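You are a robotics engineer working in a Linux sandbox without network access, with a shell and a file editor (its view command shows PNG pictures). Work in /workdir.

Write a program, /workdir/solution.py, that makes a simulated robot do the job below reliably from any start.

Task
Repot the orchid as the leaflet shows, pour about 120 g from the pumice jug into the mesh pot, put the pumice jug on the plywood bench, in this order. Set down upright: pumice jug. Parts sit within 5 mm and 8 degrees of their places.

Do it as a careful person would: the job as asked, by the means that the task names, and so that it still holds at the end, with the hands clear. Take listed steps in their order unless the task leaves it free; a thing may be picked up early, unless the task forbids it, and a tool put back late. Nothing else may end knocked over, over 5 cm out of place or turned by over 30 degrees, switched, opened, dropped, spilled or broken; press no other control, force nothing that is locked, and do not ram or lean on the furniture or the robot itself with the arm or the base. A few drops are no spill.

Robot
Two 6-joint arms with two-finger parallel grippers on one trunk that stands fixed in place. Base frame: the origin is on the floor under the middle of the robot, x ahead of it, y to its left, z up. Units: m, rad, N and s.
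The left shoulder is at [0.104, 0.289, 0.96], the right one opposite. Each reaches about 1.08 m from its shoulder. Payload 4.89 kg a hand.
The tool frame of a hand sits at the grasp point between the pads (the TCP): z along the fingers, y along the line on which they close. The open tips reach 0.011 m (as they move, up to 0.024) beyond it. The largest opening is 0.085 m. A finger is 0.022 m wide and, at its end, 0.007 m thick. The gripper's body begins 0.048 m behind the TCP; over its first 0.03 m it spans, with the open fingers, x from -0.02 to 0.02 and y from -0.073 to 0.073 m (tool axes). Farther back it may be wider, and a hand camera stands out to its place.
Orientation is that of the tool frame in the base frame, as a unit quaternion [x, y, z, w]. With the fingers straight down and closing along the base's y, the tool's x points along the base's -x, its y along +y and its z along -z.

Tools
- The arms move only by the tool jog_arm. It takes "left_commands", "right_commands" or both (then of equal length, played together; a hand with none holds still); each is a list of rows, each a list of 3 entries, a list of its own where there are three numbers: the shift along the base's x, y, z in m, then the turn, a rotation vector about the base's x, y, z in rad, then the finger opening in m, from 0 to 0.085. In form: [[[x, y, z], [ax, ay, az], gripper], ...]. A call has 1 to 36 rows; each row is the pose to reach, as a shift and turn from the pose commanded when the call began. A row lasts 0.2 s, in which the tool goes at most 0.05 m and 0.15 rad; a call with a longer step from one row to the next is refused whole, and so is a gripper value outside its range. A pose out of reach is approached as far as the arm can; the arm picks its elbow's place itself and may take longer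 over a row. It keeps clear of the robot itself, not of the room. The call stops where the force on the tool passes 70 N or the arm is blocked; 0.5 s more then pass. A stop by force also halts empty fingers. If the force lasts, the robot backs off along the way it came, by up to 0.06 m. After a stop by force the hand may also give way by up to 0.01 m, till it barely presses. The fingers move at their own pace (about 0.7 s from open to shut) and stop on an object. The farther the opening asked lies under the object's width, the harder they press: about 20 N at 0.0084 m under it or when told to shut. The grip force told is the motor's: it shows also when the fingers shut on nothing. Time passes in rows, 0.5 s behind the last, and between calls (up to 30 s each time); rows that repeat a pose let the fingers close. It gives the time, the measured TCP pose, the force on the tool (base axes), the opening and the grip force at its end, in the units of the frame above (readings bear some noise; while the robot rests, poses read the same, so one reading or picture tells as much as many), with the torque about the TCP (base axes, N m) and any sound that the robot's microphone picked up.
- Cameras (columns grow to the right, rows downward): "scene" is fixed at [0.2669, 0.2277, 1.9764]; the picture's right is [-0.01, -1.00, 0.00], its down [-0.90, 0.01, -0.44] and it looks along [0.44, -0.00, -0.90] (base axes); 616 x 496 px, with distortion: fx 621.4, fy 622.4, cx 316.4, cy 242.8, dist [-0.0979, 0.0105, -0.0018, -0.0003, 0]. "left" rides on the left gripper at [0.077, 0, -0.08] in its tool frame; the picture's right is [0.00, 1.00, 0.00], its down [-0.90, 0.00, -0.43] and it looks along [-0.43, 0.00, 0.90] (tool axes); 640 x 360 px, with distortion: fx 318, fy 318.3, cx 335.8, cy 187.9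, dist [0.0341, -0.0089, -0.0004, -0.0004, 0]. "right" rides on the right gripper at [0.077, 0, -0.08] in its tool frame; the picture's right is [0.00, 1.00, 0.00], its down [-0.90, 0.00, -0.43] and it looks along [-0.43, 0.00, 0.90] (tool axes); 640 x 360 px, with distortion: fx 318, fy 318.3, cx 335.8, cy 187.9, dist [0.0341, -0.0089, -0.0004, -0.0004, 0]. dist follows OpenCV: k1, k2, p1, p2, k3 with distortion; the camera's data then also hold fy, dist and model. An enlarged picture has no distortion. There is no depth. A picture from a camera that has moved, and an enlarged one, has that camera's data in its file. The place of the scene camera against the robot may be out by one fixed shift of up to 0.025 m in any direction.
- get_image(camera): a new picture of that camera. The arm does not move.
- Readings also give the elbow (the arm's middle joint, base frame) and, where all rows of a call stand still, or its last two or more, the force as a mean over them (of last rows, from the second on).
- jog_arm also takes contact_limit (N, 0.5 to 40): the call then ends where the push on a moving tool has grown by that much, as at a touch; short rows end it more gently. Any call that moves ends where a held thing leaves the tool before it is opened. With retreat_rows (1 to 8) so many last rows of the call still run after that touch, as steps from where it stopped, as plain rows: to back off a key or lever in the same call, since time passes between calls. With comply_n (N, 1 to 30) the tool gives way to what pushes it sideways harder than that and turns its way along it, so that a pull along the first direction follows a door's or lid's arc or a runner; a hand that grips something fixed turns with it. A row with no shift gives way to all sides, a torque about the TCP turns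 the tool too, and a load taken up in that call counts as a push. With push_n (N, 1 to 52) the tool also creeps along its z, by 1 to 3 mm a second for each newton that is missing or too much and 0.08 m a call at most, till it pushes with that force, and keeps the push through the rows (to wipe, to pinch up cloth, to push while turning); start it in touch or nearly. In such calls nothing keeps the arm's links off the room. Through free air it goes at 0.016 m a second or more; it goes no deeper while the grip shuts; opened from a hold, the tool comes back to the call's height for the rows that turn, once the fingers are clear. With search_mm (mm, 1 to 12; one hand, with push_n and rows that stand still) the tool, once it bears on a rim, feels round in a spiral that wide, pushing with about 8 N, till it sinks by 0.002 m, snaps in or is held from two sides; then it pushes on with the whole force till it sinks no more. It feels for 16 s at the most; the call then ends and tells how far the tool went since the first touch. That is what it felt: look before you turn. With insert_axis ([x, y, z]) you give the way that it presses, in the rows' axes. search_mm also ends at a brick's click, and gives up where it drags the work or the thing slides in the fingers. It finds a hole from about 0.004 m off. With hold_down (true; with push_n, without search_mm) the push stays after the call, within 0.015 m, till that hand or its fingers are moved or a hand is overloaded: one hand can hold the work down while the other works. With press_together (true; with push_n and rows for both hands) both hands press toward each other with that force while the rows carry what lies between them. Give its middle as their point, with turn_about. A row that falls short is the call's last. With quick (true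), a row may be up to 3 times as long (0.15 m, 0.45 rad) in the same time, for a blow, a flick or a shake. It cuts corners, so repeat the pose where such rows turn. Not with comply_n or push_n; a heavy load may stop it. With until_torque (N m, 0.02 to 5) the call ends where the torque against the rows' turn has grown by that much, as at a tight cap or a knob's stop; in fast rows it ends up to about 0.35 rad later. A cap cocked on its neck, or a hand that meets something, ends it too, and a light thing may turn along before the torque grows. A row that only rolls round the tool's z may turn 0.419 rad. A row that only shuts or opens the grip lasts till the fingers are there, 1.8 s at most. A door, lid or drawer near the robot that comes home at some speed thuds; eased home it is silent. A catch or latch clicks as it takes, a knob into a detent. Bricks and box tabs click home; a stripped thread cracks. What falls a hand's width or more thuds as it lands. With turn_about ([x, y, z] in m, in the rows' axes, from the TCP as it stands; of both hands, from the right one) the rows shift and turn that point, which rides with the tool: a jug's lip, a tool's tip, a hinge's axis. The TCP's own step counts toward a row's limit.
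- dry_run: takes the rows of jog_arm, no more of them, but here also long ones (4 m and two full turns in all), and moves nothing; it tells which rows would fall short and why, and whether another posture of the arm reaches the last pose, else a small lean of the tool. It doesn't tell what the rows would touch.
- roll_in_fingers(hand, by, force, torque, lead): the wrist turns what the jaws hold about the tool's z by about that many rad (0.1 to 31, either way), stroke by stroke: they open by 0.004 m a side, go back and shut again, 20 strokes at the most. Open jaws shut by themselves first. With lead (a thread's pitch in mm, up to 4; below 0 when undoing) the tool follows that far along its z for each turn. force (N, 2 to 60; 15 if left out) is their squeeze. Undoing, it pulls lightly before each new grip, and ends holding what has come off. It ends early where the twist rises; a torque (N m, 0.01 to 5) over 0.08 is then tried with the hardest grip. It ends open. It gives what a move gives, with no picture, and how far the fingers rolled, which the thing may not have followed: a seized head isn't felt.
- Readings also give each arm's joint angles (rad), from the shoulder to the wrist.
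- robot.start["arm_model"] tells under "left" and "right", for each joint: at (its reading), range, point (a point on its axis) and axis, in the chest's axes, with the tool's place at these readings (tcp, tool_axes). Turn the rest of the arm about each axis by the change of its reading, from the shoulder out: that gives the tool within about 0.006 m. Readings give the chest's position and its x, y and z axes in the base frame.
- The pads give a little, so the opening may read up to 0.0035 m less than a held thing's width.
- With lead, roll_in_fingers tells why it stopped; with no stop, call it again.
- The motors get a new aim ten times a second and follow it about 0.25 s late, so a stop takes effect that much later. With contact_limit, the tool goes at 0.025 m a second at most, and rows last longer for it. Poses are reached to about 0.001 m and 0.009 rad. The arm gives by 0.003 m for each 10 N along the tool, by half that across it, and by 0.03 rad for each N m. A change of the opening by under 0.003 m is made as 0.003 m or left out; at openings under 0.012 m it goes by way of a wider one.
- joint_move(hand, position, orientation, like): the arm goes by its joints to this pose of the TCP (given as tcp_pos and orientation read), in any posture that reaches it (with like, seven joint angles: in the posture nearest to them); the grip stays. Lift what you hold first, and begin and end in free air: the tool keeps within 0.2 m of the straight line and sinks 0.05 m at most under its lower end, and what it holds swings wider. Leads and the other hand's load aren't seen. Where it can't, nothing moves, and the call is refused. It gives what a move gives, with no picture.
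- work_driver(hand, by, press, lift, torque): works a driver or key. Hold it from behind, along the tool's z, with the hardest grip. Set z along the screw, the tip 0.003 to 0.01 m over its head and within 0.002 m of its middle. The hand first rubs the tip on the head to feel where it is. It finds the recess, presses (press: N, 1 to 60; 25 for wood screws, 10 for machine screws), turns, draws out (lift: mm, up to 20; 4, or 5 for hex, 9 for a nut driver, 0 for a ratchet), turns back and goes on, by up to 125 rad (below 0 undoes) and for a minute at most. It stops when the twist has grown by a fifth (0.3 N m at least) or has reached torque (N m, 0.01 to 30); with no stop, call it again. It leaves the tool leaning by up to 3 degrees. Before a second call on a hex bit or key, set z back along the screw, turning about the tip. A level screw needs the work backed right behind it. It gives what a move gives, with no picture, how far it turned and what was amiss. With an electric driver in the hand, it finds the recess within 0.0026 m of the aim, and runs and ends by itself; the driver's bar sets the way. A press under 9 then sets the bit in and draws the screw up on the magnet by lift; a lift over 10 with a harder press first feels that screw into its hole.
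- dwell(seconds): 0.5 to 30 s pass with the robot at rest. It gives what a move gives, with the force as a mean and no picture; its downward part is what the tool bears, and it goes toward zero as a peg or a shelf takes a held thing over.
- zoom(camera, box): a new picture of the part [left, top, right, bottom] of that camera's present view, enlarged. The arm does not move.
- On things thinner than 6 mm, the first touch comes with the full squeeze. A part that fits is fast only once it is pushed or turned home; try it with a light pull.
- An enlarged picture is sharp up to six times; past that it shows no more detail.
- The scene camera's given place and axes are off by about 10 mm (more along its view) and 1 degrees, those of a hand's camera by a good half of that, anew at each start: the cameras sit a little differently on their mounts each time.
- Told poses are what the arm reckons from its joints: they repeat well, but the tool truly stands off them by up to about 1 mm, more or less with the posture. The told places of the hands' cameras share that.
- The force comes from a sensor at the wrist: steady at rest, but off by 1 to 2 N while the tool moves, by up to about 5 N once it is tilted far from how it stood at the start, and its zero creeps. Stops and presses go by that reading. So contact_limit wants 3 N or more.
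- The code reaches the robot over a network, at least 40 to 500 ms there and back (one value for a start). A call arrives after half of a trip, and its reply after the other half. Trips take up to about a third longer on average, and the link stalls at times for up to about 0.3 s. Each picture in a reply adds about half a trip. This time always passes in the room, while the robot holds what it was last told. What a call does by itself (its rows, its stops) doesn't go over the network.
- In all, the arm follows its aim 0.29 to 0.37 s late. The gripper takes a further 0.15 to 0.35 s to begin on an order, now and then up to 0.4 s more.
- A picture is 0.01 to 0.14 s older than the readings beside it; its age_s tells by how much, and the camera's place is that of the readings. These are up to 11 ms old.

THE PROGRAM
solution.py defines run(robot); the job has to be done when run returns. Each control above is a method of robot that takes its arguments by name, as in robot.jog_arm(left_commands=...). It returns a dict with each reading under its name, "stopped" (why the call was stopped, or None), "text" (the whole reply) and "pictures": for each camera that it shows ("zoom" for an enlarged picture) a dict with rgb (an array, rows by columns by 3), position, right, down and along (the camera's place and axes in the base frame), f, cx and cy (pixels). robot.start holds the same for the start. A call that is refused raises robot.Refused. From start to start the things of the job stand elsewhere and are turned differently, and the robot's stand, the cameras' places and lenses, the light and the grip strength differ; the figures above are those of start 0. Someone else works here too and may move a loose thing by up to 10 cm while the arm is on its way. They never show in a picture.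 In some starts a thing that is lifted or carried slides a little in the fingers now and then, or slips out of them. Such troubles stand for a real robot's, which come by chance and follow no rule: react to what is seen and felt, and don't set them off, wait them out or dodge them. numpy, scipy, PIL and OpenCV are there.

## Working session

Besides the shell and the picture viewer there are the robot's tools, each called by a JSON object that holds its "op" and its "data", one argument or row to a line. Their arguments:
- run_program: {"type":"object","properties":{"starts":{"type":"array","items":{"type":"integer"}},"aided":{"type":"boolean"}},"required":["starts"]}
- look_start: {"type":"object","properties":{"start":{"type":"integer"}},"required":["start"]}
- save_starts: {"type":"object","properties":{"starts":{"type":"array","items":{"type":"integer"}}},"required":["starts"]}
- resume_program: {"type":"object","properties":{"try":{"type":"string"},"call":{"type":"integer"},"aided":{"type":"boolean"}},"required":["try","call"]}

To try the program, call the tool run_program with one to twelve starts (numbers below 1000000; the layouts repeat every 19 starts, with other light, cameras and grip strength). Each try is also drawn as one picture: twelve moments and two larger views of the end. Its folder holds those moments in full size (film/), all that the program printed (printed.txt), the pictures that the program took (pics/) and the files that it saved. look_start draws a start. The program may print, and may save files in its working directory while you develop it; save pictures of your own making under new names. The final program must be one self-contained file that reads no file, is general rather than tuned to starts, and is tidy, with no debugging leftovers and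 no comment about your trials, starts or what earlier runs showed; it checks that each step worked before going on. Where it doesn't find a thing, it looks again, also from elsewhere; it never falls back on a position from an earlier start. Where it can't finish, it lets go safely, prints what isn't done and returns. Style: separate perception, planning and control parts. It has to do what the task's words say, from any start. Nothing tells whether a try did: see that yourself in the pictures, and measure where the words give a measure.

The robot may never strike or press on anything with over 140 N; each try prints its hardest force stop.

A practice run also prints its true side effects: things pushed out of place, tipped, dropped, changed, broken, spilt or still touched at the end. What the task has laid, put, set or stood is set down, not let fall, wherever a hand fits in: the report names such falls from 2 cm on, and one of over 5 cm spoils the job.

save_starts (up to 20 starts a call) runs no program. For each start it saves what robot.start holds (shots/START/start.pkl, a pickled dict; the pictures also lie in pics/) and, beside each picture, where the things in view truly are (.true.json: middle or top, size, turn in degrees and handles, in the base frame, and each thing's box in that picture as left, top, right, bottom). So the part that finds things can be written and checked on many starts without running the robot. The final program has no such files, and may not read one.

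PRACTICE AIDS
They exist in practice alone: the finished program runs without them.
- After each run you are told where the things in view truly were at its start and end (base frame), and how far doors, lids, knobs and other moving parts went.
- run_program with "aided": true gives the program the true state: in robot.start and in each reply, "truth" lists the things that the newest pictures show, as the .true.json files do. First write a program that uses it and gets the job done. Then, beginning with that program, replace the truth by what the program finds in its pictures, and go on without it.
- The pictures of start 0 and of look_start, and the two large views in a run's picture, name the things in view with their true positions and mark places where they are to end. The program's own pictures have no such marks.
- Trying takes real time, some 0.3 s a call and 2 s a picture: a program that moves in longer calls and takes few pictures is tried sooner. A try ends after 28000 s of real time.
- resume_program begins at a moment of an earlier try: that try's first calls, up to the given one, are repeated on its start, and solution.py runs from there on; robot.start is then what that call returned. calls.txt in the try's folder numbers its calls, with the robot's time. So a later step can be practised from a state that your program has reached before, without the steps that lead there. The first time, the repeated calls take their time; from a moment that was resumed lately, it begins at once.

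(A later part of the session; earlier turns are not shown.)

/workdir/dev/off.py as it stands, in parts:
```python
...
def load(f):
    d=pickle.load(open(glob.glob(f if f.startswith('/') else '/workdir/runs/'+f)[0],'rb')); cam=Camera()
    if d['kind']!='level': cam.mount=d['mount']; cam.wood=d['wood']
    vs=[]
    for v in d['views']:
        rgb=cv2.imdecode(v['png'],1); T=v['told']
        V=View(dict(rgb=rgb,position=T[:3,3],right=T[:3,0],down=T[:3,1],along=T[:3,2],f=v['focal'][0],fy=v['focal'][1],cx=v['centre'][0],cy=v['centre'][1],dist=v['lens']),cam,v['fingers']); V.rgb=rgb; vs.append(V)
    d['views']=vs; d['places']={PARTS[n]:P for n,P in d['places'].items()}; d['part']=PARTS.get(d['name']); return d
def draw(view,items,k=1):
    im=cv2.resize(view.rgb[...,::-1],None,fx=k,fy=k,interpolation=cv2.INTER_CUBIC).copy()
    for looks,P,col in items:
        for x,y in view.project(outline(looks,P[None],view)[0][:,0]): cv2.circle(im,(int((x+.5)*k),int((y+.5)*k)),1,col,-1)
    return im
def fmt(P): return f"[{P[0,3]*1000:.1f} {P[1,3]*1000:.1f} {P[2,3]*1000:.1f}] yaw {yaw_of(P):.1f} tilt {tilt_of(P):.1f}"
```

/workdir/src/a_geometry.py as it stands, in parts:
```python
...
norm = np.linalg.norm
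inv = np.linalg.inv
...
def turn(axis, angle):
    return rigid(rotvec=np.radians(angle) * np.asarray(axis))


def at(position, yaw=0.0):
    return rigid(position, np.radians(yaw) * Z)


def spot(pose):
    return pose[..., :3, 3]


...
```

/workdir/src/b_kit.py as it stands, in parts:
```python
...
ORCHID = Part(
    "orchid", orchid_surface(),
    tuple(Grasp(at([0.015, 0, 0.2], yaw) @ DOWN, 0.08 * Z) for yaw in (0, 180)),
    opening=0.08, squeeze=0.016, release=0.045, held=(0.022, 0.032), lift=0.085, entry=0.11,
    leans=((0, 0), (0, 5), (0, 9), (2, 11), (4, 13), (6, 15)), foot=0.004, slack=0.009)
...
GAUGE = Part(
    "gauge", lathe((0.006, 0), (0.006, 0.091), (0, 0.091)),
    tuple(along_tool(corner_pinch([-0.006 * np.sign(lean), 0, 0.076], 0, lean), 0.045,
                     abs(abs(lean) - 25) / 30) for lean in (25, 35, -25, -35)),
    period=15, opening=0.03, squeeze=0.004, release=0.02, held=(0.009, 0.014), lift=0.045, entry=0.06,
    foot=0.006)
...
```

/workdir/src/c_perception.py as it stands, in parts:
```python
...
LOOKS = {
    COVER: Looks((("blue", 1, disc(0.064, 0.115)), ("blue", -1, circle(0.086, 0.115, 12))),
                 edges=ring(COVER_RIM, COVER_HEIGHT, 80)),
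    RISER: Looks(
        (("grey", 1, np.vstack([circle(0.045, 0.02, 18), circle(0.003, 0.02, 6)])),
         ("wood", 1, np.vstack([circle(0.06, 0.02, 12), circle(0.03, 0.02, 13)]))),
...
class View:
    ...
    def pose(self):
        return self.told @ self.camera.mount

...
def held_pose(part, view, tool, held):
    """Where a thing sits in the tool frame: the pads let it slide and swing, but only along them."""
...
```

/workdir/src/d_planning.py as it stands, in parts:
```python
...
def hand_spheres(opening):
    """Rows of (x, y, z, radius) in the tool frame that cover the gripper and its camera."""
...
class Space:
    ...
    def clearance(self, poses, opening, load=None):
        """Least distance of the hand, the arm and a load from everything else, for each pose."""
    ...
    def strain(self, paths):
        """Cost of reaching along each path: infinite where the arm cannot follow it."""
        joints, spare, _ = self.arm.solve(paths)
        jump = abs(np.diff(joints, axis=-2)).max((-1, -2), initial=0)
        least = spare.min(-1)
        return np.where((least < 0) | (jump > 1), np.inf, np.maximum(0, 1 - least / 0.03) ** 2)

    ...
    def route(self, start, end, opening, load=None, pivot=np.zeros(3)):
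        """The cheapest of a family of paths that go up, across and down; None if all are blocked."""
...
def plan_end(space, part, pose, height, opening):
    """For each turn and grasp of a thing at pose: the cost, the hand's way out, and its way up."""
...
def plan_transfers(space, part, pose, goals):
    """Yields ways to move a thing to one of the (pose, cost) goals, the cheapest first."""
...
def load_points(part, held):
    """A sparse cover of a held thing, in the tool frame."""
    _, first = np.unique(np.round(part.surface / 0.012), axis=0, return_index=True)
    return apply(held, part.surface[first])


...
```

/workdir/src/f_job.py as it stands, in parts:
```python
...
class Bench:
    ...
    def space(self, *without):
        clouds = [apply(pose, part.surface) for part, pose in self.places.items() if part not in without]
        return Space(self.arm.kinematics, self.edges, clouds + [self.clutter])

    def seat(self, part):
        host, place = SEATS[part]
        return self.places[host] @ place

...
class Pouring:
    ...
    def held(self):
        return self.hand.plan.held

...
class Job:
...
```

View /workdir/runs/053_start207/film.png

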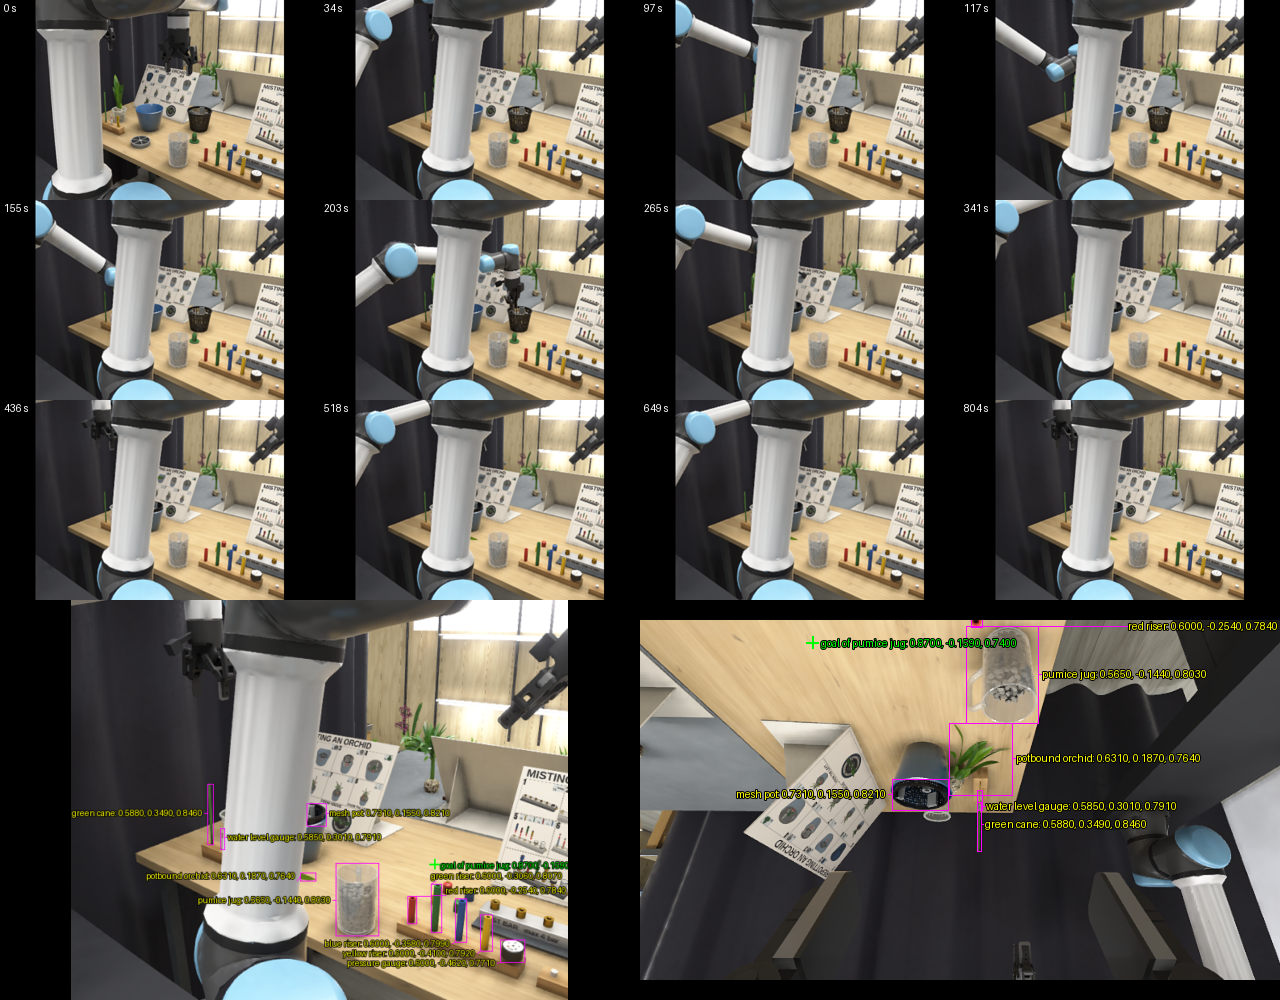

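```bash
cd /workdir; grep -l "left the tool" runs/*/printed.txt runs/*/log.txt 2>/dev/null | head -40; echo; grep -h -B2 "MISHAP.*\(left the tool\|no longer\|not in the hand\)" runs/*/log.txt | cut -c1-230 | head -70; ls runs | wc -l; head -c 600 runs/053_start207/calls.txt; ls runs/053_start207 | head -50
```

```text
runs/038_start103/printed.txt
runs/043_start123/printed.txt
runs/050_start179/printed.txt
runs/053_start170/printed.txt
runs/053_start207/printed.txt
runs/032_start101/log.txt
runs/032_start106/log.txt
runs/043_start118/log.txt
runs/043_start123/log.txt
runs/047_start176/log.txt
runs/050_start179/log.txt
runs/051_start204/log.txt
runs/053_start170/log.txt
runs/053_start176/log.txt
runs/053_start207/log.txt

   80    jug slid [-175.1   26.5] swing 0.6 su 0.65 tilt 45.5 LOOSE err [   7.7 -155.9   81.9] 0.5
   86 MISHAP the jug's rim is not to be seen | w 0.0112 [479.8 213.8 860.4] yaw 90.8 tilt 123.9 None
  107 MISHAP the pumice jug is not in the hand | w 0.0 [473.4 172.7 848.6] yaw 84.0 tilt 179.0 None
  125 MISHAP the pumice jug is not in the hand | w 0.0 [470.8 175.8 850.1] yaw 84.0 tilt 179.0 None
--
  480 look name tag [586.2 350.8 746.4] yaw 178.7 tilt 0.9 su 0.93
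  480     TRUE name tag meas-true [ 0.2 -0.2  0.4] -1.3 tilt 1
  496 MISHAP the name tag is not in the hand | w 0.0 [586.7 330.4 882.2] yaw 88.1 tilt 145.0 stopped in row 8 (left hand): the held thing left the tool; the commanded pose is now the measured one
--
  559     TRUE name tag meas-true [-0.8  1.4 -1. ] -1.7 tilt 1
  578   took name tag w 0.002 F 34.5 tool [536.2 232.2 880.1] yaw -92.6 tilt 145.2
  580 MISHAP the arm did not get through (stopped in row 7 (left hand): the held thing left the tool; the commanded pose is now the measured one) | w 0.0 [551.7 229.8 983.7] yaw -101.3 tilt 147.4 stopped in row 7 (left hand): the 
--
   35   lowered pumice jug feels 2 [-0.2 -0.3  1. ]
   58   took pumice jug w 0.0108 F 34.1 tool [659.4 -66.1 868.1] yaw 118.7 tilt 105.0
   60 MISHAP the arm did not get through (stopped in row 8 (left hand): the held thing left the tool; the commanded pose is now the measured one) | w 0.0 [650.4 -78.8 997.7] yaw 135.5 tilt 108.7 stopped in row 8 (left hand): the h
   94 MISHAP the pumice jug is not in the hand | w 0.0 [691.6 -123.2 847.3] yaw -78.3 tilt 179.3 None
  121 MISHAP the pumice jug is not in the hand | w 0.0 [691.9 -123.8 847.0] yaw -78.3 tilt 179.3 None
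--
   11 align [ 1.2 -9.4 10. ] [ 1.3 -3.1 -0.6] 0.75 0.78 0.79 0.75 0.80 0.80
   48   took pumice jug w 0.0048 F 20.8 tool [703.8 97.8 887.3] yaw -46.2 tilt 178.9
   52 MISHAP the arm did not get through (stopped in row 5 (left hand): the held thing left the tool; the commanded pose is now the measured one) | w 0.0 [704.5 96.8 982.2] yaw -48.6 tilt 178.9 stopped in row 5 (left hand): the he
--
  287 look air cone [831.9 216.2 771.4] yaw 14.0 tilt 0.0 su 0.98 0.87 SEAT [-1.7  1.6  1.5] -2.4 True
  299 look orchid [847.7 401.0 739.9] yaw -86.9 tilt 0.3 su 0.62 0.76 0.75
  314 MISHAP the orchid is not in the hand | w 0.016 [846.5 385.7 999.2] yaw 93.0 tilt 179.8 stopped in row 10 (left hand): the held thing left the tool; the commanded pose is now the measured one
--
  240 look mesh pot [729.4 162.8 767.2] yaw 2.1 tilt 0.0 su 0.80 SEAT [-0.1  1.2 -0.2] 2.1 True
  244 look air cone [747.3 -109.0 738.8] yaw 13.9 tilt 0.0 su 0.95
  260 MISHAP the air cone is not in the hand | w 0.0125 [746.6 -109.0 788.7] yaw -60.9 tilt 179.7 None
--
  577 look pumice jug [778.2 -75.1 739.6] yaw 87.5 tilt 0.0 su 0.86
  598   took pumice jug w 0.0047 F 18.3 tool [750.6 -44.6 886.7] yaw 42.5 tilt 178.7
  600 MISHAP the arm did not get through (stopped in row 8 (left hand): the held thing left the tool; the commanded pose is now the measured one) | w 0.0 [717.6 -84.4 917.6] yaw 65.3 tilt 178.8 stopped in row 8 (left hand): the he
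--
  140 align [ 1.6 -0.1 -8.4] [ 2.7 -0.2  1.2] 0.78 0.74 0.79 0.78 0.76 0.75
  152 look riser [550.5 -33.8 737.2] yaw 40.3 tilt 0.0 su 0.85
  166 MISHAP the riser is not in the hand | w 0.0 [530.6 -27.0 800.6] yaw 160.2 tilt 169.9 stopped in row 8 (left hand): the held thing left the tool; the commanded pose is now the measured one
--
  372 look orchid [720.3 416.7 740.5] yaw -117.8 tilt 0.0 su 0.76
  393   took orchid w 0.0251 F 33.8 tool [713.0 403.2 1025.8] yaw 62.3 tilt 179.9
  399 MISHAP the arm did not get through (stopped in row 15 (left hand): the held thing left the tool; the commanded pose is now the measured one) | w 0.0125 [731.6 145.8 1081.9] yaw 90.6 tilt 179.5 stopped in row 15 (left hand): 
155
1 5.1 s jog_arm
2 6.9 s jog_arm
3 9.0 s jog_arm
4 9.1 s get_image
5 14.8 s jog_arm
6 14.8 s get_image
7 18.8 s jog_arm
8 18.8 s get_image
9 26.7 s jog_arm
10 30.0 s jog_arm
11 30.1 s get_image
12 34.2 s jog_arm
13 34.3 s get_image
14 38.4 s jog_arm
15 38.4 s get_image
16 76.4 s jog_arm
17 82.1 s jog_arm
18 82.2 s get_image
19 84.9 s jog_arm
20 85.0 s get_image
21 91.4 s jog_arm
22 91.4 s zoom
23 96.9 s jog_arm
24 97.0 s zoom
25 102.5 s jog_arm
26 102.5 s zoom
27 108.4 s jog_arm
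28 108.5 s zoom
29 116.6 s jog_arm
30 118.2 s jog_arm
31 118.3 s zoom
32 123.8 s jog_arm
33 123.8 s zoom
34 137.4 s jcalls.txt
d001_survey_all.pkl
d002_further_all.pkl
d003_calib_all.pkl
d004_align_cover.pkl
d005_look_riser.pkl
d006_near_riser.pkl
d007_carried_riser.pkl
d008_look_riser.pkl
d009_look_meshpot.pkl
d010_near_meshpot.pkl
d011_carried_meshpot.pkl
d012_look_meshpot.pkl
d013_look_aircone.pkl
d014_near_aircone.pkl
d015_carried_aircone.pkl
d016_look_aircone.pkl
d017_look_orchid.pkl
d018_look_orchid.pkl
d019_survey_all.pkl
d020_look_orchid.pkl
d021_near_orchid.pkl
d022_look_orchid.pkl
d023_look_orchid.pkl
d024_survey_all.pkl
d025_look_orchid.pkl
d026_survey_all.pkl
d027_look_orchid.pkl
d028_look_orchid.pkl
d029_look_orchid.pkl
d030_survey_all.pkl
d031_look_orchid.pkl
d032_survey_all.pkl
d033_look_orchid.pkl
d034_look_orchid.pkl
d035_look_orchid.pkl
d036_survey_all.pkl
d037_look_orchid.pkl
d038_survey_all.pkl
d039_look_orchid.pkl
film
film.png
log.txt
pics
printed.txt
solution.py
```

```bash
cd /workdir; cat dev/off.py dev/sim.py dev/mkworlds.py; for s in 154 153 170 179; do echo == $s; grep -E "MISS|MISHAP|POURED|TIP|slid|NOT THERE|False" runs/053_start$s/log.txt | cut -c1-170; done
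```

```text
import sys,glob,pickle,os,time
os.environ['OMP_NUM_THREADS']='1'
src=''.join(open(f).read() for f in sorted(glob.glob('/workdir/src/[a-f]_*.py')))
import types
mod=types.ModuleType('sol'); sys.modules['sol']=mod; exec(compile(src,'sol','exec'),mod.__dict__); mod.log=lambda *a:None
globals().update({k:v for k,v in mod.__dict__.items() if not k.startswith('__')})
np.set_printoptions(precision=1,suppress=True,linewidth=200)
PARTS={p.name:p for p in (COVER,OLD_POT,HOLDER,RISER,MESH,CONE,ORCHID,CANE,GAUGE,TAG,JUG)}
def load(f):
    d=pickle.load(open(glob.glob(f if f.startswith('/') else '/workdir/runs/'+f)[0],'rb')); cam=Camera()
    if d['kind']!='level': cam.mount=d['mount']; cam.wood=d['wood']
    vs=[]
    for v in d['views']:
        rgb=cv2.imdecode(v['png'],1); T=v['told']
        V=View(dict(rgb=rgb,position=T[:3,3],right=T[:3,0],down=T[:3,1],along=T[:3,2],f=v['focal'][0],fy=v['focal'][1],cx=v['centre'][0],cy=v['centre'][1],dist=v['lens']),cam,v['fingers']); V.rgb=rgb; vs.append(V)
    d['views']=vs; d['places']={PARTS[n]:P for n,P in d['places'].items()}; d['part']=PARTS.get(d['name']); return d
def draw(view,items,k=1):
    im=cv2.resize(view.rgb[...,::-1],None,fx=k,fy=k,interpolation=cv2.INTER_CUBIC).copy()
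    for looks,P,col in items:
        for x,y in view.project(outline(looks,P[None],view)[0][:,0]): cv2.circle(im,(int((x+.5)*k),int((y+.5)*k)),1,col,-1)
    return im
def fmt(P): return f"[{P[0,3]*1000:.1f} {P[1,3]*1000:.1f} {P[2,3]*1000:.1f}] yaw {yaw_of(P):.1f} tilt {tilt_of(P):.1f}"
"""kinematic dry run: sim.py [pour|all] seeds-per-world [worlds...]"""
from off import *
import io,contextlib
WORLDS=pickle.load(open('/workdir/dev/worlds.pkl','rb'))
START=pickle.load(open('/workdir/shots/0/start.pkl','rb'))
class FV:
    def __init__(s,pose): s.pose=pose
class Rb:
    start=START; Refused=KeyError
S={}
def play(a,poses,**o):
    poses=np.array(poses); sp=a.kinematics.solve(poses)[1]
    S['rows']+=len(poses)+3
    if a.side=='left':
        h=S['job'].hand; pl=h.plan
        gap=S['true'].gaps(apply(poses,hand_spheres(max(a.opening,0.01))[:,:3]),hand_spheres(max(a.opening,0.01))[:,3],False).min()
        gap=min(gap,S['true'].gaps(a.kinematics.solve(poses)[2],ARM_RADIUS,False).min())
        if pl is not None: gap=min(gap,S['true'].gaps(apply(poses,load_points(pl.part,pl.held)),0,False).min())
        S['gap']=min(S['gap'],gap)
        if sp.min()<-0.004: S['notes'].append(f'SHORT {sp.min():.3f}')
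    a.aim=poses[-1]; a.at=a.aim; return True
Arm.play=play
_p=Arm.pose; Arm.pose=lambda a: getattr(a,'at',None) if hasattr(a,'at') else _p(a)
Arm.width=lambda a: a.opening if S['job'].hand.plan is None else np.mean(S['job'].hand.plan.part.held)
Arm.holds=lambda a,p: a.opening==p.squeeze
Arm.picture=lambda a,pts=None: FV(a.pose()@a.lens)
def measure(b,part,aside=0):
    distance,*sides=SIDES[part]; views=[]
    for heading,slant in sides: views.append(b.view(part,distance,heading+aside,slant,used=[spot(v.pose) for v in views]))
    b.note(part,at(S['rng'].normal(size=3)*[0.0005,0.0005,0.0003])@b.places[part]); return True
Bench.measure=measure; Bench.still_there=lambda b,p:True
Hand.check_grip=lambda h:None
Hand.lower=lambda h:h.arm.follow(h.plan.entry,0.01)
def watch(p):
    seen=p.held
    if S['slide'] and S['rng'].random()<0.06:
        r=S['rng']; dip=tilt_of(inv(seen))-90; seen=at((r.normal()*0.003,0,r.normal()*0.002))@seen@at(HANDLE_CORNER)@turn(Y,-np.clip(r.uniform(-3,20),min(dip,0)-4,max(dip,0)+4))@at(-HANDLE_CORNER)
    slide=norm(apply(seen,HANDLE_CORNER)-apply(p.taken.held,HANDLE_CORNER))
    p.hand.plan,p.firm=levelled(p.bench.space(JUG),p.taken,seen),slide<0.01
Pouring.watch_jug=watch
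def level(v,j):
    S['n']+=1; return 0.07-[0,100,120,120][min(S['n']-1,3)]/2470
mod.pumice_level=level
_take=Hand.take
def take(h,p,o):
    _take(h,p,o); S['takes'].append(p.name[:4]+('%+d'%round(tilt_of(h.arm.aim)-90) if p.name=='pumice jug' and tilt_of(h.arm.aim)<120 else '')+('@%.0f,%.0f'%tuple((spot(h.plan.goal)-S['C'])[:2]*100) if p==JUG else ''))
Hand.take=take
RAD={RISER:0.05,MESH:0.07,CONE:0.027,JUG:0.065,ORCHID:0.09,COVER:0.078}
def shuffle(b,rng,parts):
    C=spot(b.places[COVER])
    for p in parts:
        for _ in range(300):
            q=spot(b.places[p])+np.r_[rng.uniform(-0.08,0.08,2),0]; P=at(q,rng.uniform(-180,180) if p!=ORCHID else rng.uniform(-125,-60))
            pts=apply(P,p.surface[::7]); sp=b.space(p,OLD_POT)
            if sp.tree.query(pts)[0].min()>0.02 and pts[:,0].min()>C[0]-0.255 and C[1]-0.37<pts[:,1].min() and q[1]<C[1]+0.3 and q[0]<C[0]+0.14 and norm((q-C)[:2])>0.1: b.note(p,P); break
def one(w,seed,mode):
    W=WORLDS[w]; rng=np.random.default_rng(seed*1000+w); S.update(rows=0,gap=1,notes=[],takes=[],n=0,rng=rng,slide=seed>0)
    j=Job(Rb); S['job']=j; b=j.bench; b.places={PARTS[n]:P for n,P in W['places'].items()}; b.edges=W['edges']; b.clutter=W['clutter']; C=S['C']=spot(b.places[COVER])
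    S['true']=Space(b.arm.kinematics,b.edges,[block(C+[-0.147,-0.75,0],C+[-0.113,-0.389,0.035],0.005)]+[lathe((0.006,0),(0.006,h),middle=(C+(-0.13,-0.415-0.052*k,0))[:2])+C[2]*Z for k,h in enumerate((0.083,0.129,0.113,0.099))])
    if seed: shuffle(b,rng,(JUG,RISER,MESH,CONE,ORCHID))
    jug=b.places[JUG]
    Bench.survey=lambda b:None; Pouring.align_watcher=lambda p:None
    if mode=='pour':
        for p in SEATS: b.places[p]=b.seat(p)
        Hand.install=lambda h,p:None
    out=io.StringIO(); t=time.time()
    with contextlib.redirect_stdout(out): und=j.run()
    msgs=dict(Counter(out.getvalue().splitlines()+S['notes']))
    takes=[t for t in S['takes'] if t.startswith('pumi')]; extra=len(S['takes'])-len(takes)-(7 if mode=='all' else 0)
    print(w,seed,'C %.2f %.2f'%tuple(C[:2]),'jug %.0f,%.0f/%.0f'%(*(spot(jug)-C)[:2]*100,yaw_of(jug)),'FAIL' if und else 'ok',' '.join(t[4:] for t in takes[:4]),f'+{extra}' if extra else '','gap %.0f'%(S['gap']*1000) if S['gap']<0.02 else '','%.0fs'%(time.time()-t),msgs or '',flush=True)
if __name__=='__main__':
    mode=sys.argv[1]; seeds=eval(sys.argv[2]); ws=list(map(int,sys.argv[3:])) or sorted(WORLDS)
    from multiprocessing import Pool
    with Pool(2) as P: P.starmap(one,[(w,s,mode) for s in seeds for w in ws],1)
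from off import *
W={}
for f in sorted(glob.glob('/workdir/runs/04[2-5]*/d002_calib*')):
    s=int(f.split('/')[3].split('start')[1]); d=load(f.replace('d002_calib','d001_survey')); c=load(f); V=d['views']; cam=V[0].camera; cam.wood=Camera().wood; balance(cam,V); cam.mount=c['mount']
    C=spot(c['places'][COVER]); e,cl=survey_bench(V,C[2],c['places'])
    W[s]=dict(edges=e,clutter=cl,places={p.name:P for p,P in c['places'].items()})
pickle.dump(W,open('worlds.pkl','wb')); print(sorted(W),sorted({s%19 for s in W}))
== 154
  160 NOT THERE riser [615.4 30.9 738.7] yaw 31.0 tilt 0.0 0.21
  166 MISSED riser [613.1 27.8 738.6] yaw 31.5 tilt 0.0 su 0.27 0.27 0.19
  171 MISSED riser [613.1 27.8 738.6] yaw 31.5 tilt 0.0 su 0.19 0.23 0.22
  687    jug slid [-1.6  0.6] swing -1.0 su 0.58 tilt 0.8 
  698 POURED 0.0 level 69.7
  770 TIP 9 [87.1 93. ]
  792 POURED 82.8 level 36.2
  835 TIP 4 [93.3 93.3]
  857 POURED 105.8 level 26.9
  894 TIP 3 [94.2 94.2]
  916 POURED 110.2 level 25.1
  947 TIP 2 [94.3 94.3]
  969 POURED 129.6 level 17.2
== 153
  385 look orchid [785.3 257.9 772.0] yaw -97.9 tilt 0.3 su 0.73 0.58 SEAT [-1.3  3.1  0.5] -5.7 False
  671    jug slid [-1.7 -0.8] swing -0.6 su 0.66 tilt 1.0 
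  680 POURED 0.0 level 70.2
  702    jug slid [0.6 3.5] swing -9.8 su 0.74 tilt 77.0 
  753 TIP 9 [87. 93.]
  775 POURED 73.9 level 40.3
  815    jug slid [4.3 6.9] swing -16.7 su 0.66 tilt 88.0 
  824 TIP 5 [93. 93.]
  846 POURED 93.2 level 32.5
  889 TIP 4 [93.6 93.6]
  902    jug slid [ 7.9 11.3] swing -18.2 su 0.65 tilt 1.9 LOOSE
  912 POURED 103.9 level 28.2
  961    jug slid [-1.1  0.5] swing 0.3 su 0.75 tilt 65.4 
  984 TIP 3 [94. 94.]
 1006 POURED 126.9 level 18.9
== 170
  600 MISHAP the arm did not get through (stopped in row 8 (left hand): the held thing left the tool; the commanded pose is now the measured one) | w 0.0 [717.6 -84.4 917
  678    jug slid [-2.3  1.1] swing 1.1 su 0.66 tilt 1.2 
  688 POURED 0.0 level 78.0
  762 TIP 9 [87. 93.]
  784 POURED 106.7 level 34.7
  824 TIP 3 [93. 93.]
  846 POURED 113.2 level 32.1
  872 TIP 1 [93. 93.]
  894 POURED 119.3 level 29.7
== 179
  630    jug slid [-1.2 -0.8] swing 0.5 su 0.65 tilt 0.7 
  640 POURED 0.0 level 77.5
  654    jug slid [2.4 4.3] swing 1.6 su 0.64 tilt 66.2 
  712 TIP 9 [87. 93.]
  735 POURED 91.9 level 40.3
  758    jug slid [5.4 7.3] swing -2.4 su 0.73 tilt 86.5 
  779 TIP 4 [93. 93.]
  802 POURED 112.9 level 31.8
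  825    jug slid [7.4 8. ] swing -2.5 su 0.75 tilt 93.1 LOOSE
  829 TIP 2 [93. 93.]
  921    jug slid [-0.8 -0.8] swing 0.1 su 0.64 tilt 0.7 
  931 POURED 118.4 level 29.6
```

```bash
cd /workdir/dev; ls ../runs/053_start176/*gauge*; cat > t1.py <<'E'
from off import *
START=pickle.load(open('/workdir/shots/0/start.pkl','rb'))
d=load(sorted(glob.glob('/workdir/runs/053_start176/*look_gauge*'))[-1]); c=load('053_start176/d003_calib*')
class Rb: start=START
j=Job(Rb); b=j.bench; b.places=d['places']; b.edges=d['edges']; b.clutter=c['clutter']; j.arm.aim=d['tool']
for p,P in b.places.items(): print(p.name,fmt(P))
sp=b.space(GAUGE)
tk=plan_end(sp,GAUGE,b.places[GAUGE],GAUGE.lift,GAUGE.opening)[0]; print('take',np.isfinite(tk).sum(0))
pl=plan_end(sp,GAUGE,b.seat(GAUGE),GAUGE.entry,GAUGE.release)[0]; print('place',np.isfinite(pl).sum(0),pl.min(0))
for k,plan in enumerate(islice(plan_transfers(sp,GAUGE,b.places[GAUGE],[(b.seat(GAUGE),0)]),20)):
    r=sp.route(plan.lift[-1], plan.entry[0], GAUGE.held[1], load_points(GAUGE, plan.held),spot(plan.held)); w=b.space().route(j.arm.aim,plan.approach[0],GAUGE.opening)
    print(k,fmt(plan.lift[0]),fmt(plan.entry[-1]),r is not None,w is not None, b.space().clearance(np.array([j.arm.aim,plan.approach[0]]),0.03)*1000)
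E
python3 t1.py; cat ../shots/0/pics/*scene*.true.json | head -c 1200
```

```text
../runs/053_start176/d032_look_gauge.pkl
../runs/053_start176/d033_look_gauge.pkl
../runs/053_start176/d034_look_gauge.pkl
../runs/053_start176/d035_look_gauge.pkl
cover pot [779.6 161.4 739.0] yaw 0.0 tilt 0.0
riser [779.7 162.9 746.7] yaw 29.7 tilt 0.0
mesh pot [780.6 159.3 767.6] yaw -1.6 tilt 0.0
orchid [780.8 160.2 772.9] yaw -94.0 tilt 0.3
old pot [737.3 336.6 739.0] yaw 0.0 tilt 0.0
pumice jug [715.1 -155.2 738.9] yaw 4.9 tilt 0.0
air cone [780.5 161.9 772.0] yaw 8.3 tilt 0.0
cane [827.2 159.4 831.5] yaw 14.0 tilt 1.9
name tag [632.0 252.4 744.8] yaw -176.7 tilt 1.4
gauge [635.1 301.4 746.2] yaw 0.0 tilt 0.0
holder [632.5 302.0 738.5] yaw 179.5 tilt 0.0
take [17 13 16 13]
place [0 0 0 0] [inf inf inf inf]
{"time_s": 0.0, "things": [{"name": "pot riser", "centre": [0.803, 0.106, 0.75], "size": [0.094, 0.094, 0.02], "yaw": -85.0, "tilt": 0, "foot_top_z": [0.74, 0.76], "box": [340, 255, 385, 299]}, {"name": "mesh pot", "centre": [1.034, -0.022, 0.793], "size": [0.126, 0.123, 0.105], "yaw": -64.0, "tilt": 0, "foot_top_z": [0.74, 0.845], "box": [389, 136, 451, 204]}, {"name": "air cone", "centre": [0.72, 0.225, 0.764], "size": [0.048, 0.048, 0.048], "yaw": -78.0, "tilt": 0, "foot_top_z": [0.74, 0.788], "box": [295, 305, 318, 327]}, {"name": "potbound orchid", "centre": [0.818, 0.441, 0.869], "size": [0.168, 0.056, 0.25], "yaw": -89.0, "tilt": 0, "foot_top_z": [0.744, 0.994], "box": [139, 207, 233, 283]}, {"name": "green cane", "centre": [0.738, 0.448, 0.846], "size": [0.007, 0.007, 0.2], "yaw": -90.0, "tilt": 2, "foot_top_z": [0.746, 0.946], "box": [181, 265, 198, 306]}, {"name": "water level gauge", "centre": [0.735, 0.401, 0.791], "size": [0.012, 0.012, 0.091], "yaw": -90.0, "tilt": 0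, "foot_top_z": [0.746, 0.837], "box": [213, 291, 224, 307]}, {"name": "yellow name tag", "centre": [0.736, 0.351, 0.791], "size": [0.018, 0.002, 0.09], "yaw": -90.0, "tilt": 1, "foot_top_z": [0.746, 0.836
```

```bash
cd /workdir/dev; cat >> t1.py <<'E'
def best(sp,pose,part):
    turns = np.array([turn(Z, angle) for angle in range(0, 360, part.period)])
    out=[]
    for g in part.grasps:
        T=pose@turns@g.tool
        h=hand_spheres(part.release)
        cl=sp.clearance(T,part.release); sr=sp.strain(T[:,None])
        up=sp.clearance(at(part.entry*Z)@T,part.held[1])
        print(np.where(np.isfinite(sr),np.round(np.minimum(cl,up)*1000),-99).astype(int))
best(sp,b.seat(GAUGE),GAUGE)
for p in b.places:
    if p!=GAUGE:
        s2=b.space(GAUGE,p); pl=plan_end(s2,GAUGE,b.seat(GAUGE),GAUGE.entry,GAUGE.release)[0]; print(p.name,np.isfinite(pl).sum(0))
E
python3 t1.py | tail -15
```

```text
place [0 0 0 0] [inf inf inf inf]
[-23 -26 -34 -40 -39 -39 -34 -20  -7  -7  -4 -99   0  -2  -4  -5  -7 -15 -20 -23 -28 -33 -27 -24]
[-99 -99 -38 -29 -39 -40 -33 -14  -6  -6  -2 -99   0  -3  -2  -3  -5  -6  -6  -7 -99 -99 -99 -99]
[  0  -2  -4  -5  -7 -15 -20 -23 -28 -33 -27 -99 -23 -26 -34 -40 -39 -39 -34 -20  -7  -7  -4  -2]
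[  0  -3  -2  -3  -5  -6  -6  -7 -99 -99 -99 -99 -99 -99 -38 -29 -39 -40 -33 -14  -6  -6  -2  -2]
cover pot [0 0 0 0]
riser [0 0 0 0]
mesh pot [0 0 0 0]
orchid [13 12 14 13]
old pot [0 0 0 0]
pumice jug [0 0 0 0]
air cone [0 0 0 0]
cane [0 0 0 0]
name tag [0 0 0 0]
holder [0 0 0 0]
```

```bash
cd /workdir; for f in runs/04[0-9]*/log.txt runs/05*/log.txt runs/03[89]*/log.txt; do grep -q "took orchid" $f && { echo -n "$(echo $f | cut -d/ -f2) "; grep -E -m4 -B0 "look orchid|took orchid|held orchid" $f | sed -E 's/^ *[0-9]+ +//; s/look orchid \[[^]]*\]//; s/su [0-9. ]+//; s/tool \[[^]]*\]//; s/orchid //' | tr '\n' '|' | cut -c1-230; echo; }; done | grep -v '^$'
```

```text
042_start101  yaw -124.8 tilt 0.1 |--|took w 0.0268 F 34.0  yaw 55.2 tilt 179.7|held [ 1.6  3.2 -3.2] ang 1.2 |--| yaw -91.5 tilt 0.1 SEAT [-1.3  0.1  0.7] -0.6 True|
042_start103  yaw -80.0 tilt 0.2 |--|took w 0.0269 F 23.0  yaw 99.8 tilt 179.5|held [ 2.1  4.9 -4.2] ang 2.3 |--| yaw -89.0 tilt 0.4 SEAT [-0.2  2.5  0.8] -2.8 True|
042_start110  yaw -98.2 tilt 0.4 |--|took w 0.0269 F 37.7  yaw 82.1 tilt 179.5|held [ 0.6  1.8 -2.4] ang 0.5 |--| yaw -90.2 tilt 0.2 SEAT [-1.   1.4  0.6] -1.1 True|
042_start114  yaw -89.1 tilt 0.0 |--|took w 0.0268 F 41.5  yaw 91.0 tilt 179.8|held [ 0.2  0.9 -0.7] ang 0.7 |--| yaw -89.2 tilt 0.1 SEAT [0.8 0.2 0.6] -0.2 True|
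043_start115  yaw -90.0 tilt 0.2 |--|took w 0.0268 F 37.4  yaw 90.3 tilt 179.9|held [-2.2  5.1 -4.1] ang 2.2 |--| yaw -90.9 tilt 0.1 SEAT [0.5 1.  0.7] -0.8 True|
043_start116  yaw -102.7 tilt 0.2 |--|took w 0.0268 F 36.1  yaw 77.3 tilt 179.8|held [ 2.2  2.3 -1. ] ang 0.8 |--| yaw -91.0 tilt 0.2 SEAT [-0.7 -0.2  0.7] -0.8 True|
043_start118  yaw -96.2 tilt 0.4 |--|took w 0.0269 F 38.2  yaw 84.0 tilt 179.5|held [-1.9  5.6 -4.6] ang 1.9 |--| yaw -94.5 tilt 0.0 SEAT [1.9 2.4 0.5] -4.7 True|
043_start119  yaw -71.9 tilt 0.2 |--|took w 0.0267 F 40.1  yaw 108.1 tilt 179.7|held [ 1.4  2.8 -1.9] ang 0.9 |--| yaw -90.5 tilt 0.2 SEAT [-1.2 -0.1  0.8] -0.2 True|
043_start121  yaw -121.8 tilt 0.1 |--|took w 0.0269 F 21.9  yaw 57.9 tilt 179.7|held [ 1.8  0.2 -1.4] ang 0.7 |--| yaw -89.6 tilt 0.1 SEAT [0.8 0.1 0.8] -0.6 True|
043_start123  yaw -96.9 tilt 0.2 |--|took w 0.0269 F 39.7  yaw 83.1 tilt 179.5|held [ 0.5 -0.6 -1.9] ang 0.3 |--| yaw -94.8 tilt 0.1 SEAT [0.7 1.4 0.7] -0.4 True|
043_start136  yaw -61.0 tilt 0.6 |--|took w 0.0268 F 42.7  yaw 118.9 tilt 179.3|held [-0.9  4.  -4.6] ang 1.8 |--| yaw -92.7 tilt 0.2 SEAT [0.6 2.5 1. ] -3.2 True|
051_start201  yaw -122.2 tilt 0.1 |took w 0.0269 F 43.6  yaw 57.9 tilt 179.8|held [-0.9  3.9 -3.2] ang 1.2 |--| yaw -90.0 tilt 0.2 SEAT [0.8 0.1 0.6] -0.3 True|
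051_start202  yaw -87.8 tilt 0.2 |took w 0.0269 F 42.4  yaw 91.6 tilt 167.1|held [-0.4  3.9 -0.5] ang 1.8 |--| yaw -91.8 tilt 0.2 SEAT [-0.1 -0.1  0.8] -0.8 True|
051_start203  yaw -74.7 tilt 0.1 |took w 0.0267 F 21.2  yaw 105.6 tilt 179.8|held [ 0.6  1.  -1.8] ang 0.5 |--| yaw -91.2 tilt 0.2 SEAT [0.6 0.1 0.8] -0.6 True|
051_start204  yaw -86.9 tilt 0.3 |--| yaw -94.3 tilt 0.3 |--|took w 0.027 F 29.8  yaw 85.8 tilt 179.8|held [-1.7  1.  -1.7] ang 0.7 |
051_start206  yaw -118.7 tilt 0.1 |took w 0.0268 F 33.0  yaw 61.1 tilt 179.6|held [ 0.7  3.2 -2.7] ang 1.1 |--| yaw -89.6 tilt 0.4 SEAT [-0.5  2.7  0.4] -0.6 True|
051_start207  yaw -111.9 tilt 0.1 |took w 0.027 F 38.9  yaw 68.4 tilt 179.7|held [ 1.3  1.2 -0.9] ang 0.9 |--| yaw -89.8 tilt 0.0 SEAT [1.  0.8 0.8] -1.2 True|
053_start153  yaw -89.9 tilt 0.2 |took w 0.0269 F 34.6  yaw 90.2 tilt 179.5|held [ 0.9 16.  -5. ] ang 4.8 |--| yaw -97.9 tilt 0.3 SEAT [-1.3  3.1  0.5] -5.7 False|
053_start154  yaw -102.6 tilt 0.1 |took w 0.027 F 23.6  yaw 77.2 tilt 179.8|held [-0.4  7.3 -2. ] ang 2.2 |--| yaw -90.4 tilt 0.2 SEAT [0.2 0.7 0.9] -0.6 True|
053_start170  yaw -71.3 tilt 0.2 |took w 0.0265 F 19.5  yaw 108.6 tilt 179.9|held [ 3.6  3.6 -1.1] ang 1.6 |--| yaw -92.3 tilt 0.2 SEAT [-0.3  2.8  0.8] -3.3 True|
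053_start176  yaw -72.0 tilt 0.4 |--|took w 0.0267 F 32.3  yaw 108.0 tilt 179.5|held [ 1.4  6.3 -4.5] ang 2.9 |--| yaw -98.7 tilt 0.5 SEAT [-0.5  4.   1. ] -5.3 False|
053_start179  yaw -79.9 tilt 0.2 |took w 0.0267 F 23.1  yaw 100.3 tilt 179.7|held [-0.2  1.8 -1.1] ang 0.6 |--| yaw -90.0 tilt 0.1 SEAT [ 1.4 -0.8  0.7] -0.1 True|
053_start207  yaw -117.8 tilt 0.0 |took w 0.0251 F 33.8  yaw 62.3 tilt 179.9|
```

```bash
cd /workdir; sed -n '/look mesh/,/look pumice/p' runs/053_start153/log.txt | cut -c1-150; cd dev; cat > t2.py <<'E'
from off import *
for r in ('053_start153','053_start176'):
  for f in sorted(glob.glob(f'/workdir/runs/{r}/d*_look*')):
    d=pickle.load(open(f,'rb')); P=d['places']
    if np.linalg.norm((P['mesh pot']-P['cover pot'])[:2,3])<0.02: print(f.split('/')[-1],fmt(inv(P['cover pot'])@P['mesh pot']))
E
python3 t2.py
```

```text
  189 look mesh pot [781.7 60.9 739.2] yaw -176.9 tilt 0.0 su 0.86
  208   took mesh pot w 0.0048 F 34.2 tool [748.3 111.8 885.1] yaw 33.0 tilt 171.0
  220   held mesh pot [1.  1.5 0.9] ang 1.3 su 0.80
  228   lowered mesh pot feels 2 [ 0.3 -0.8  0.5] tilt 0
  238 look mesh pot [780.3 260.4 767.8] yaw -0.4 tilt 0.0 su 0.84 SEAT [ 0.4 -0.3  0.7] -0.4 True
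  241 look air cone [620.8 256.6 739.8] yaw 8.1 tilt 0.0 su 0.95
  261   took air cone w 0.0223 F 32.7 tool [620.4 256.8 819.2] yaw -66.7 tilt 179.9
  265   held air cone [-0.2  0.9 -2. ] ang 0.1 su 0.80
  273   lowered air cone feels 2 [-0.6  0.1  0.1] tilt 0
  288 look air cone [779.7 260.0 772.7] yaw 9.9 tilt 0.0 su 0.93 0.83 SEAT [-0.7 -0.5  1.4] -2.0 True
  301 look orchid [741.2 494.3 739.7] yaw -89.9 tilt 0.2 su 0.75
  316   took orchid w 0.0269 F 34.6 tool [741.6 478.5 1024.5] yaw 90.2 tilt 179.5
  320   held orchid [ 0.9 16.  -5. ] ang 4.8 su 0.63
  363   lowered orchid feels 14 [ 0.1 10.6 -3.4] tilt 0
  385 look orchid [785.3 257.9 772.0] yaw -97.9 tilt 0.3 su 0.73 0.58 SEAT [-1.3  3.1  0.5] -5.7 False
  402   took orchid w 0.0269 F 35.3 tool [782.8 241.5 975.4] yaw 82.1 tilt 179.5
  404   held orchid [-1.1  2.5 -1.5] ang 0.6 su 0.73
  409   lowered orchid feels 2 [0.2 0.6 0.5] tilt 0
  430 look orchid [781.7 256.1 771.6] yaw -92.4 tilt 0.2 su 0.78 0.59 SEAT [ 0.4 -0.8  0.5] 0.1 True
  443 look cane [635.1 450.7 745.4] yaw 4.0 tilt 2.0 su 0.98
  457   took cane w 0.0069 F 35.9 tool [640.3 445.2 989.0] yaw -176.2 tilt 177.8
  469   lowered cane feels 2 [-0.1 -0.8 -0.4] tilt 0
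  489 look cane [828.8 252.6 831.1] yaw 2.0 tilt 0.4 su 0.93 0.74 SEAT [-0.1 -0.9 -0.1] 5.1 True
  505 look gauge [634.6 400.7 745.5] yaw 0.0 tilt 0.3 su 0.90
  519   took gauge w 0.012 F 25.9 tool [620.6 400.7 883.4] yaw 179.8 tilt 155.2
  530   lowered gauge feels 2 [-0.1  0.8 -0.5] tilt 1
  545 look gauge [758.8 218.5 831.5] yaw -0.0 tilt 0.2 su 0.86 0.73 SEAT [-0.2  0.3  0.1] 3.1 True
  557 look name tag [635.0 351.0 744.6] yaw 178.5 tilt 0.9 su 1.00
  572   took name tag w 0.0021 F 30.4 tool [635.8 329.7 879.6] yaw 88.2 tilt 145.0
  585   lowered name tag feels 2 [-0.1 -0.2 -1.4] tilt 0
  606 look name tag [762.1 301.4 841.3] yaw 115.3 tilt 0.9 su 0.98 0.76 SEAT [ 1.2 -0.6 -0.2] 0.2 True
  612 look pumice jug [617.1 0.2 739.9] yaw -81.3 tilt 0.0 su 0.79
d012_look_meshpot.pkl [0.4 -0.3 28.7] yaw -0.4 tilt 0.0
d013_look_aircone.pkl [0.4 -0.3 28.7] yaw -0.4 tilt 0.0
d016_look_aircone.pkl [0.6 -1.0 28.2] yaw -1.0 tilt 0.0
d017_look_orchid.pkl [0.6 -1.0 28.2] yaw -1.0 tilt 0.0
d020_look_orchid.pkl [2.2 -4.0 28.5] yaw -2.2 tilt 0.0
d023_look_orchid.pkl [2.6 -4.1 28.1] yaw -2.5 tilt 0.0
d024_look_cane.pkl [2.6 -4.1 28.1] yaw -2.5 tilt 0.0
d026_look_cane.pkl [2.1 -4.6 28.1] yaw -3.1 tilt 0.0
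d027_look_gauge.pkl [2.1 -4.6 28.1] yaw -3.1 tilt 0.0
d029_look_gauge.pkl [2.3 -3.9 28.2] yaw -3.1 tilt 0.0
d030_look_nametag.pkl [2.3 -3.9 28.2] yaw -3.1 tilt 0.0
d032_look_nametag.pkl [2.5 -4.0 28.5] yaw -2.9 tilt 0.0
d033_look_pumicejug.pkl [2.5 -4.0 28.5] yaw -2.9 tilt 0.0
d035_look_pumicejug.pkl [2.5 -4.0 28.5] yaw -2.9 tilt 0.0
d063_look_pumicejug.pkl [2.5 -4.0 28.5] yaw -2.9 tilt 0.0
d070_look_pumicejug.pkl [2.5 -4.0 28.5] yaw -2.9 tilt 0.0
d014_look_meshpot.pkl [0.3 0.6 27.9] yaw -3.4 tilt 0.0
d015_look_aircone.pkl [0.3 0.6 27.9] yaw -3.4 tilt 0.0
d018_look_aircone.pkl [0.3 0.7 28.3] yaw -3.4 tilt 0.0
d019_look_orchid.pkl [0.3 0.7 28.3] yaw -3.4 tilt 0.0
d022_look_orchid.pkl [0.3 0.7 28.3] yaw -3.4 tilt 0.0
d025_look_orchid.pkl [0.3 0.7 28.3] yaw -3.4 tilt 0.0
d028_look_orchid.pkl [0.3 0.7 28.3] yaw -3.4 tilt 0.0
d029_look_cane.pkl [0.3 0.7 28.3] yaw -3.4 tilt 0.0
d031_look_cane.pkl [1.0 -2.1 28.6] yaw -1.6 tilt 0.0
d032_look_gauge.pkl [1.0 -2.1 28.6] yaw -1.6 tilt 0.0
d033_look_gauge.pkl [1.0 -2.1 28.6] yaw -1.6 tilt 0.0
d034_look_gauge.pkl [1.0 -2.1 28.6] yaw -1.6 tilt 0.0
d035_look_gauge.pkl [1.0 -2.1 28.6] yaw -1.6 tilt 0.0
```

```bash
cd /workdir/dev; cat > t2.py <<'E'
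from off import *
ims=[]
for r in ('053_start153','053_start176','053_start179','053_start154'):
  for f in sorted(glob.glob(f'/workdir/runs/{r}/d*_carried_orchid*'))[:1]:
    d=load(f); v=d['views'][0]; P=d['tool']@d['held']; seen,su=held_pose(ORCHID,v,d['tool'],d['held'])
    im=draw(v,[(LOOKS[ORCHID],P,(0,0,255)),(LOOKS[ORCHID],d['tool']@seen,(255,0,0))],1); print(im.shape,v.focal); ims.append(cv2.resize(im,(800,450)))
cv2.imwrite('/workdir/pics/o.png',np.vstack([np.hstack(ims[:2]),np.hstack(ims[2:])]))
E
python3 t2.py
```

```text
(358, 640, 3) [320.1 320.1]
(358, 640, 3) [320.1 320.1]
(358, 640, 3) [320.1 320.1]
(358, 640, 3) [320.1 320.1]
```

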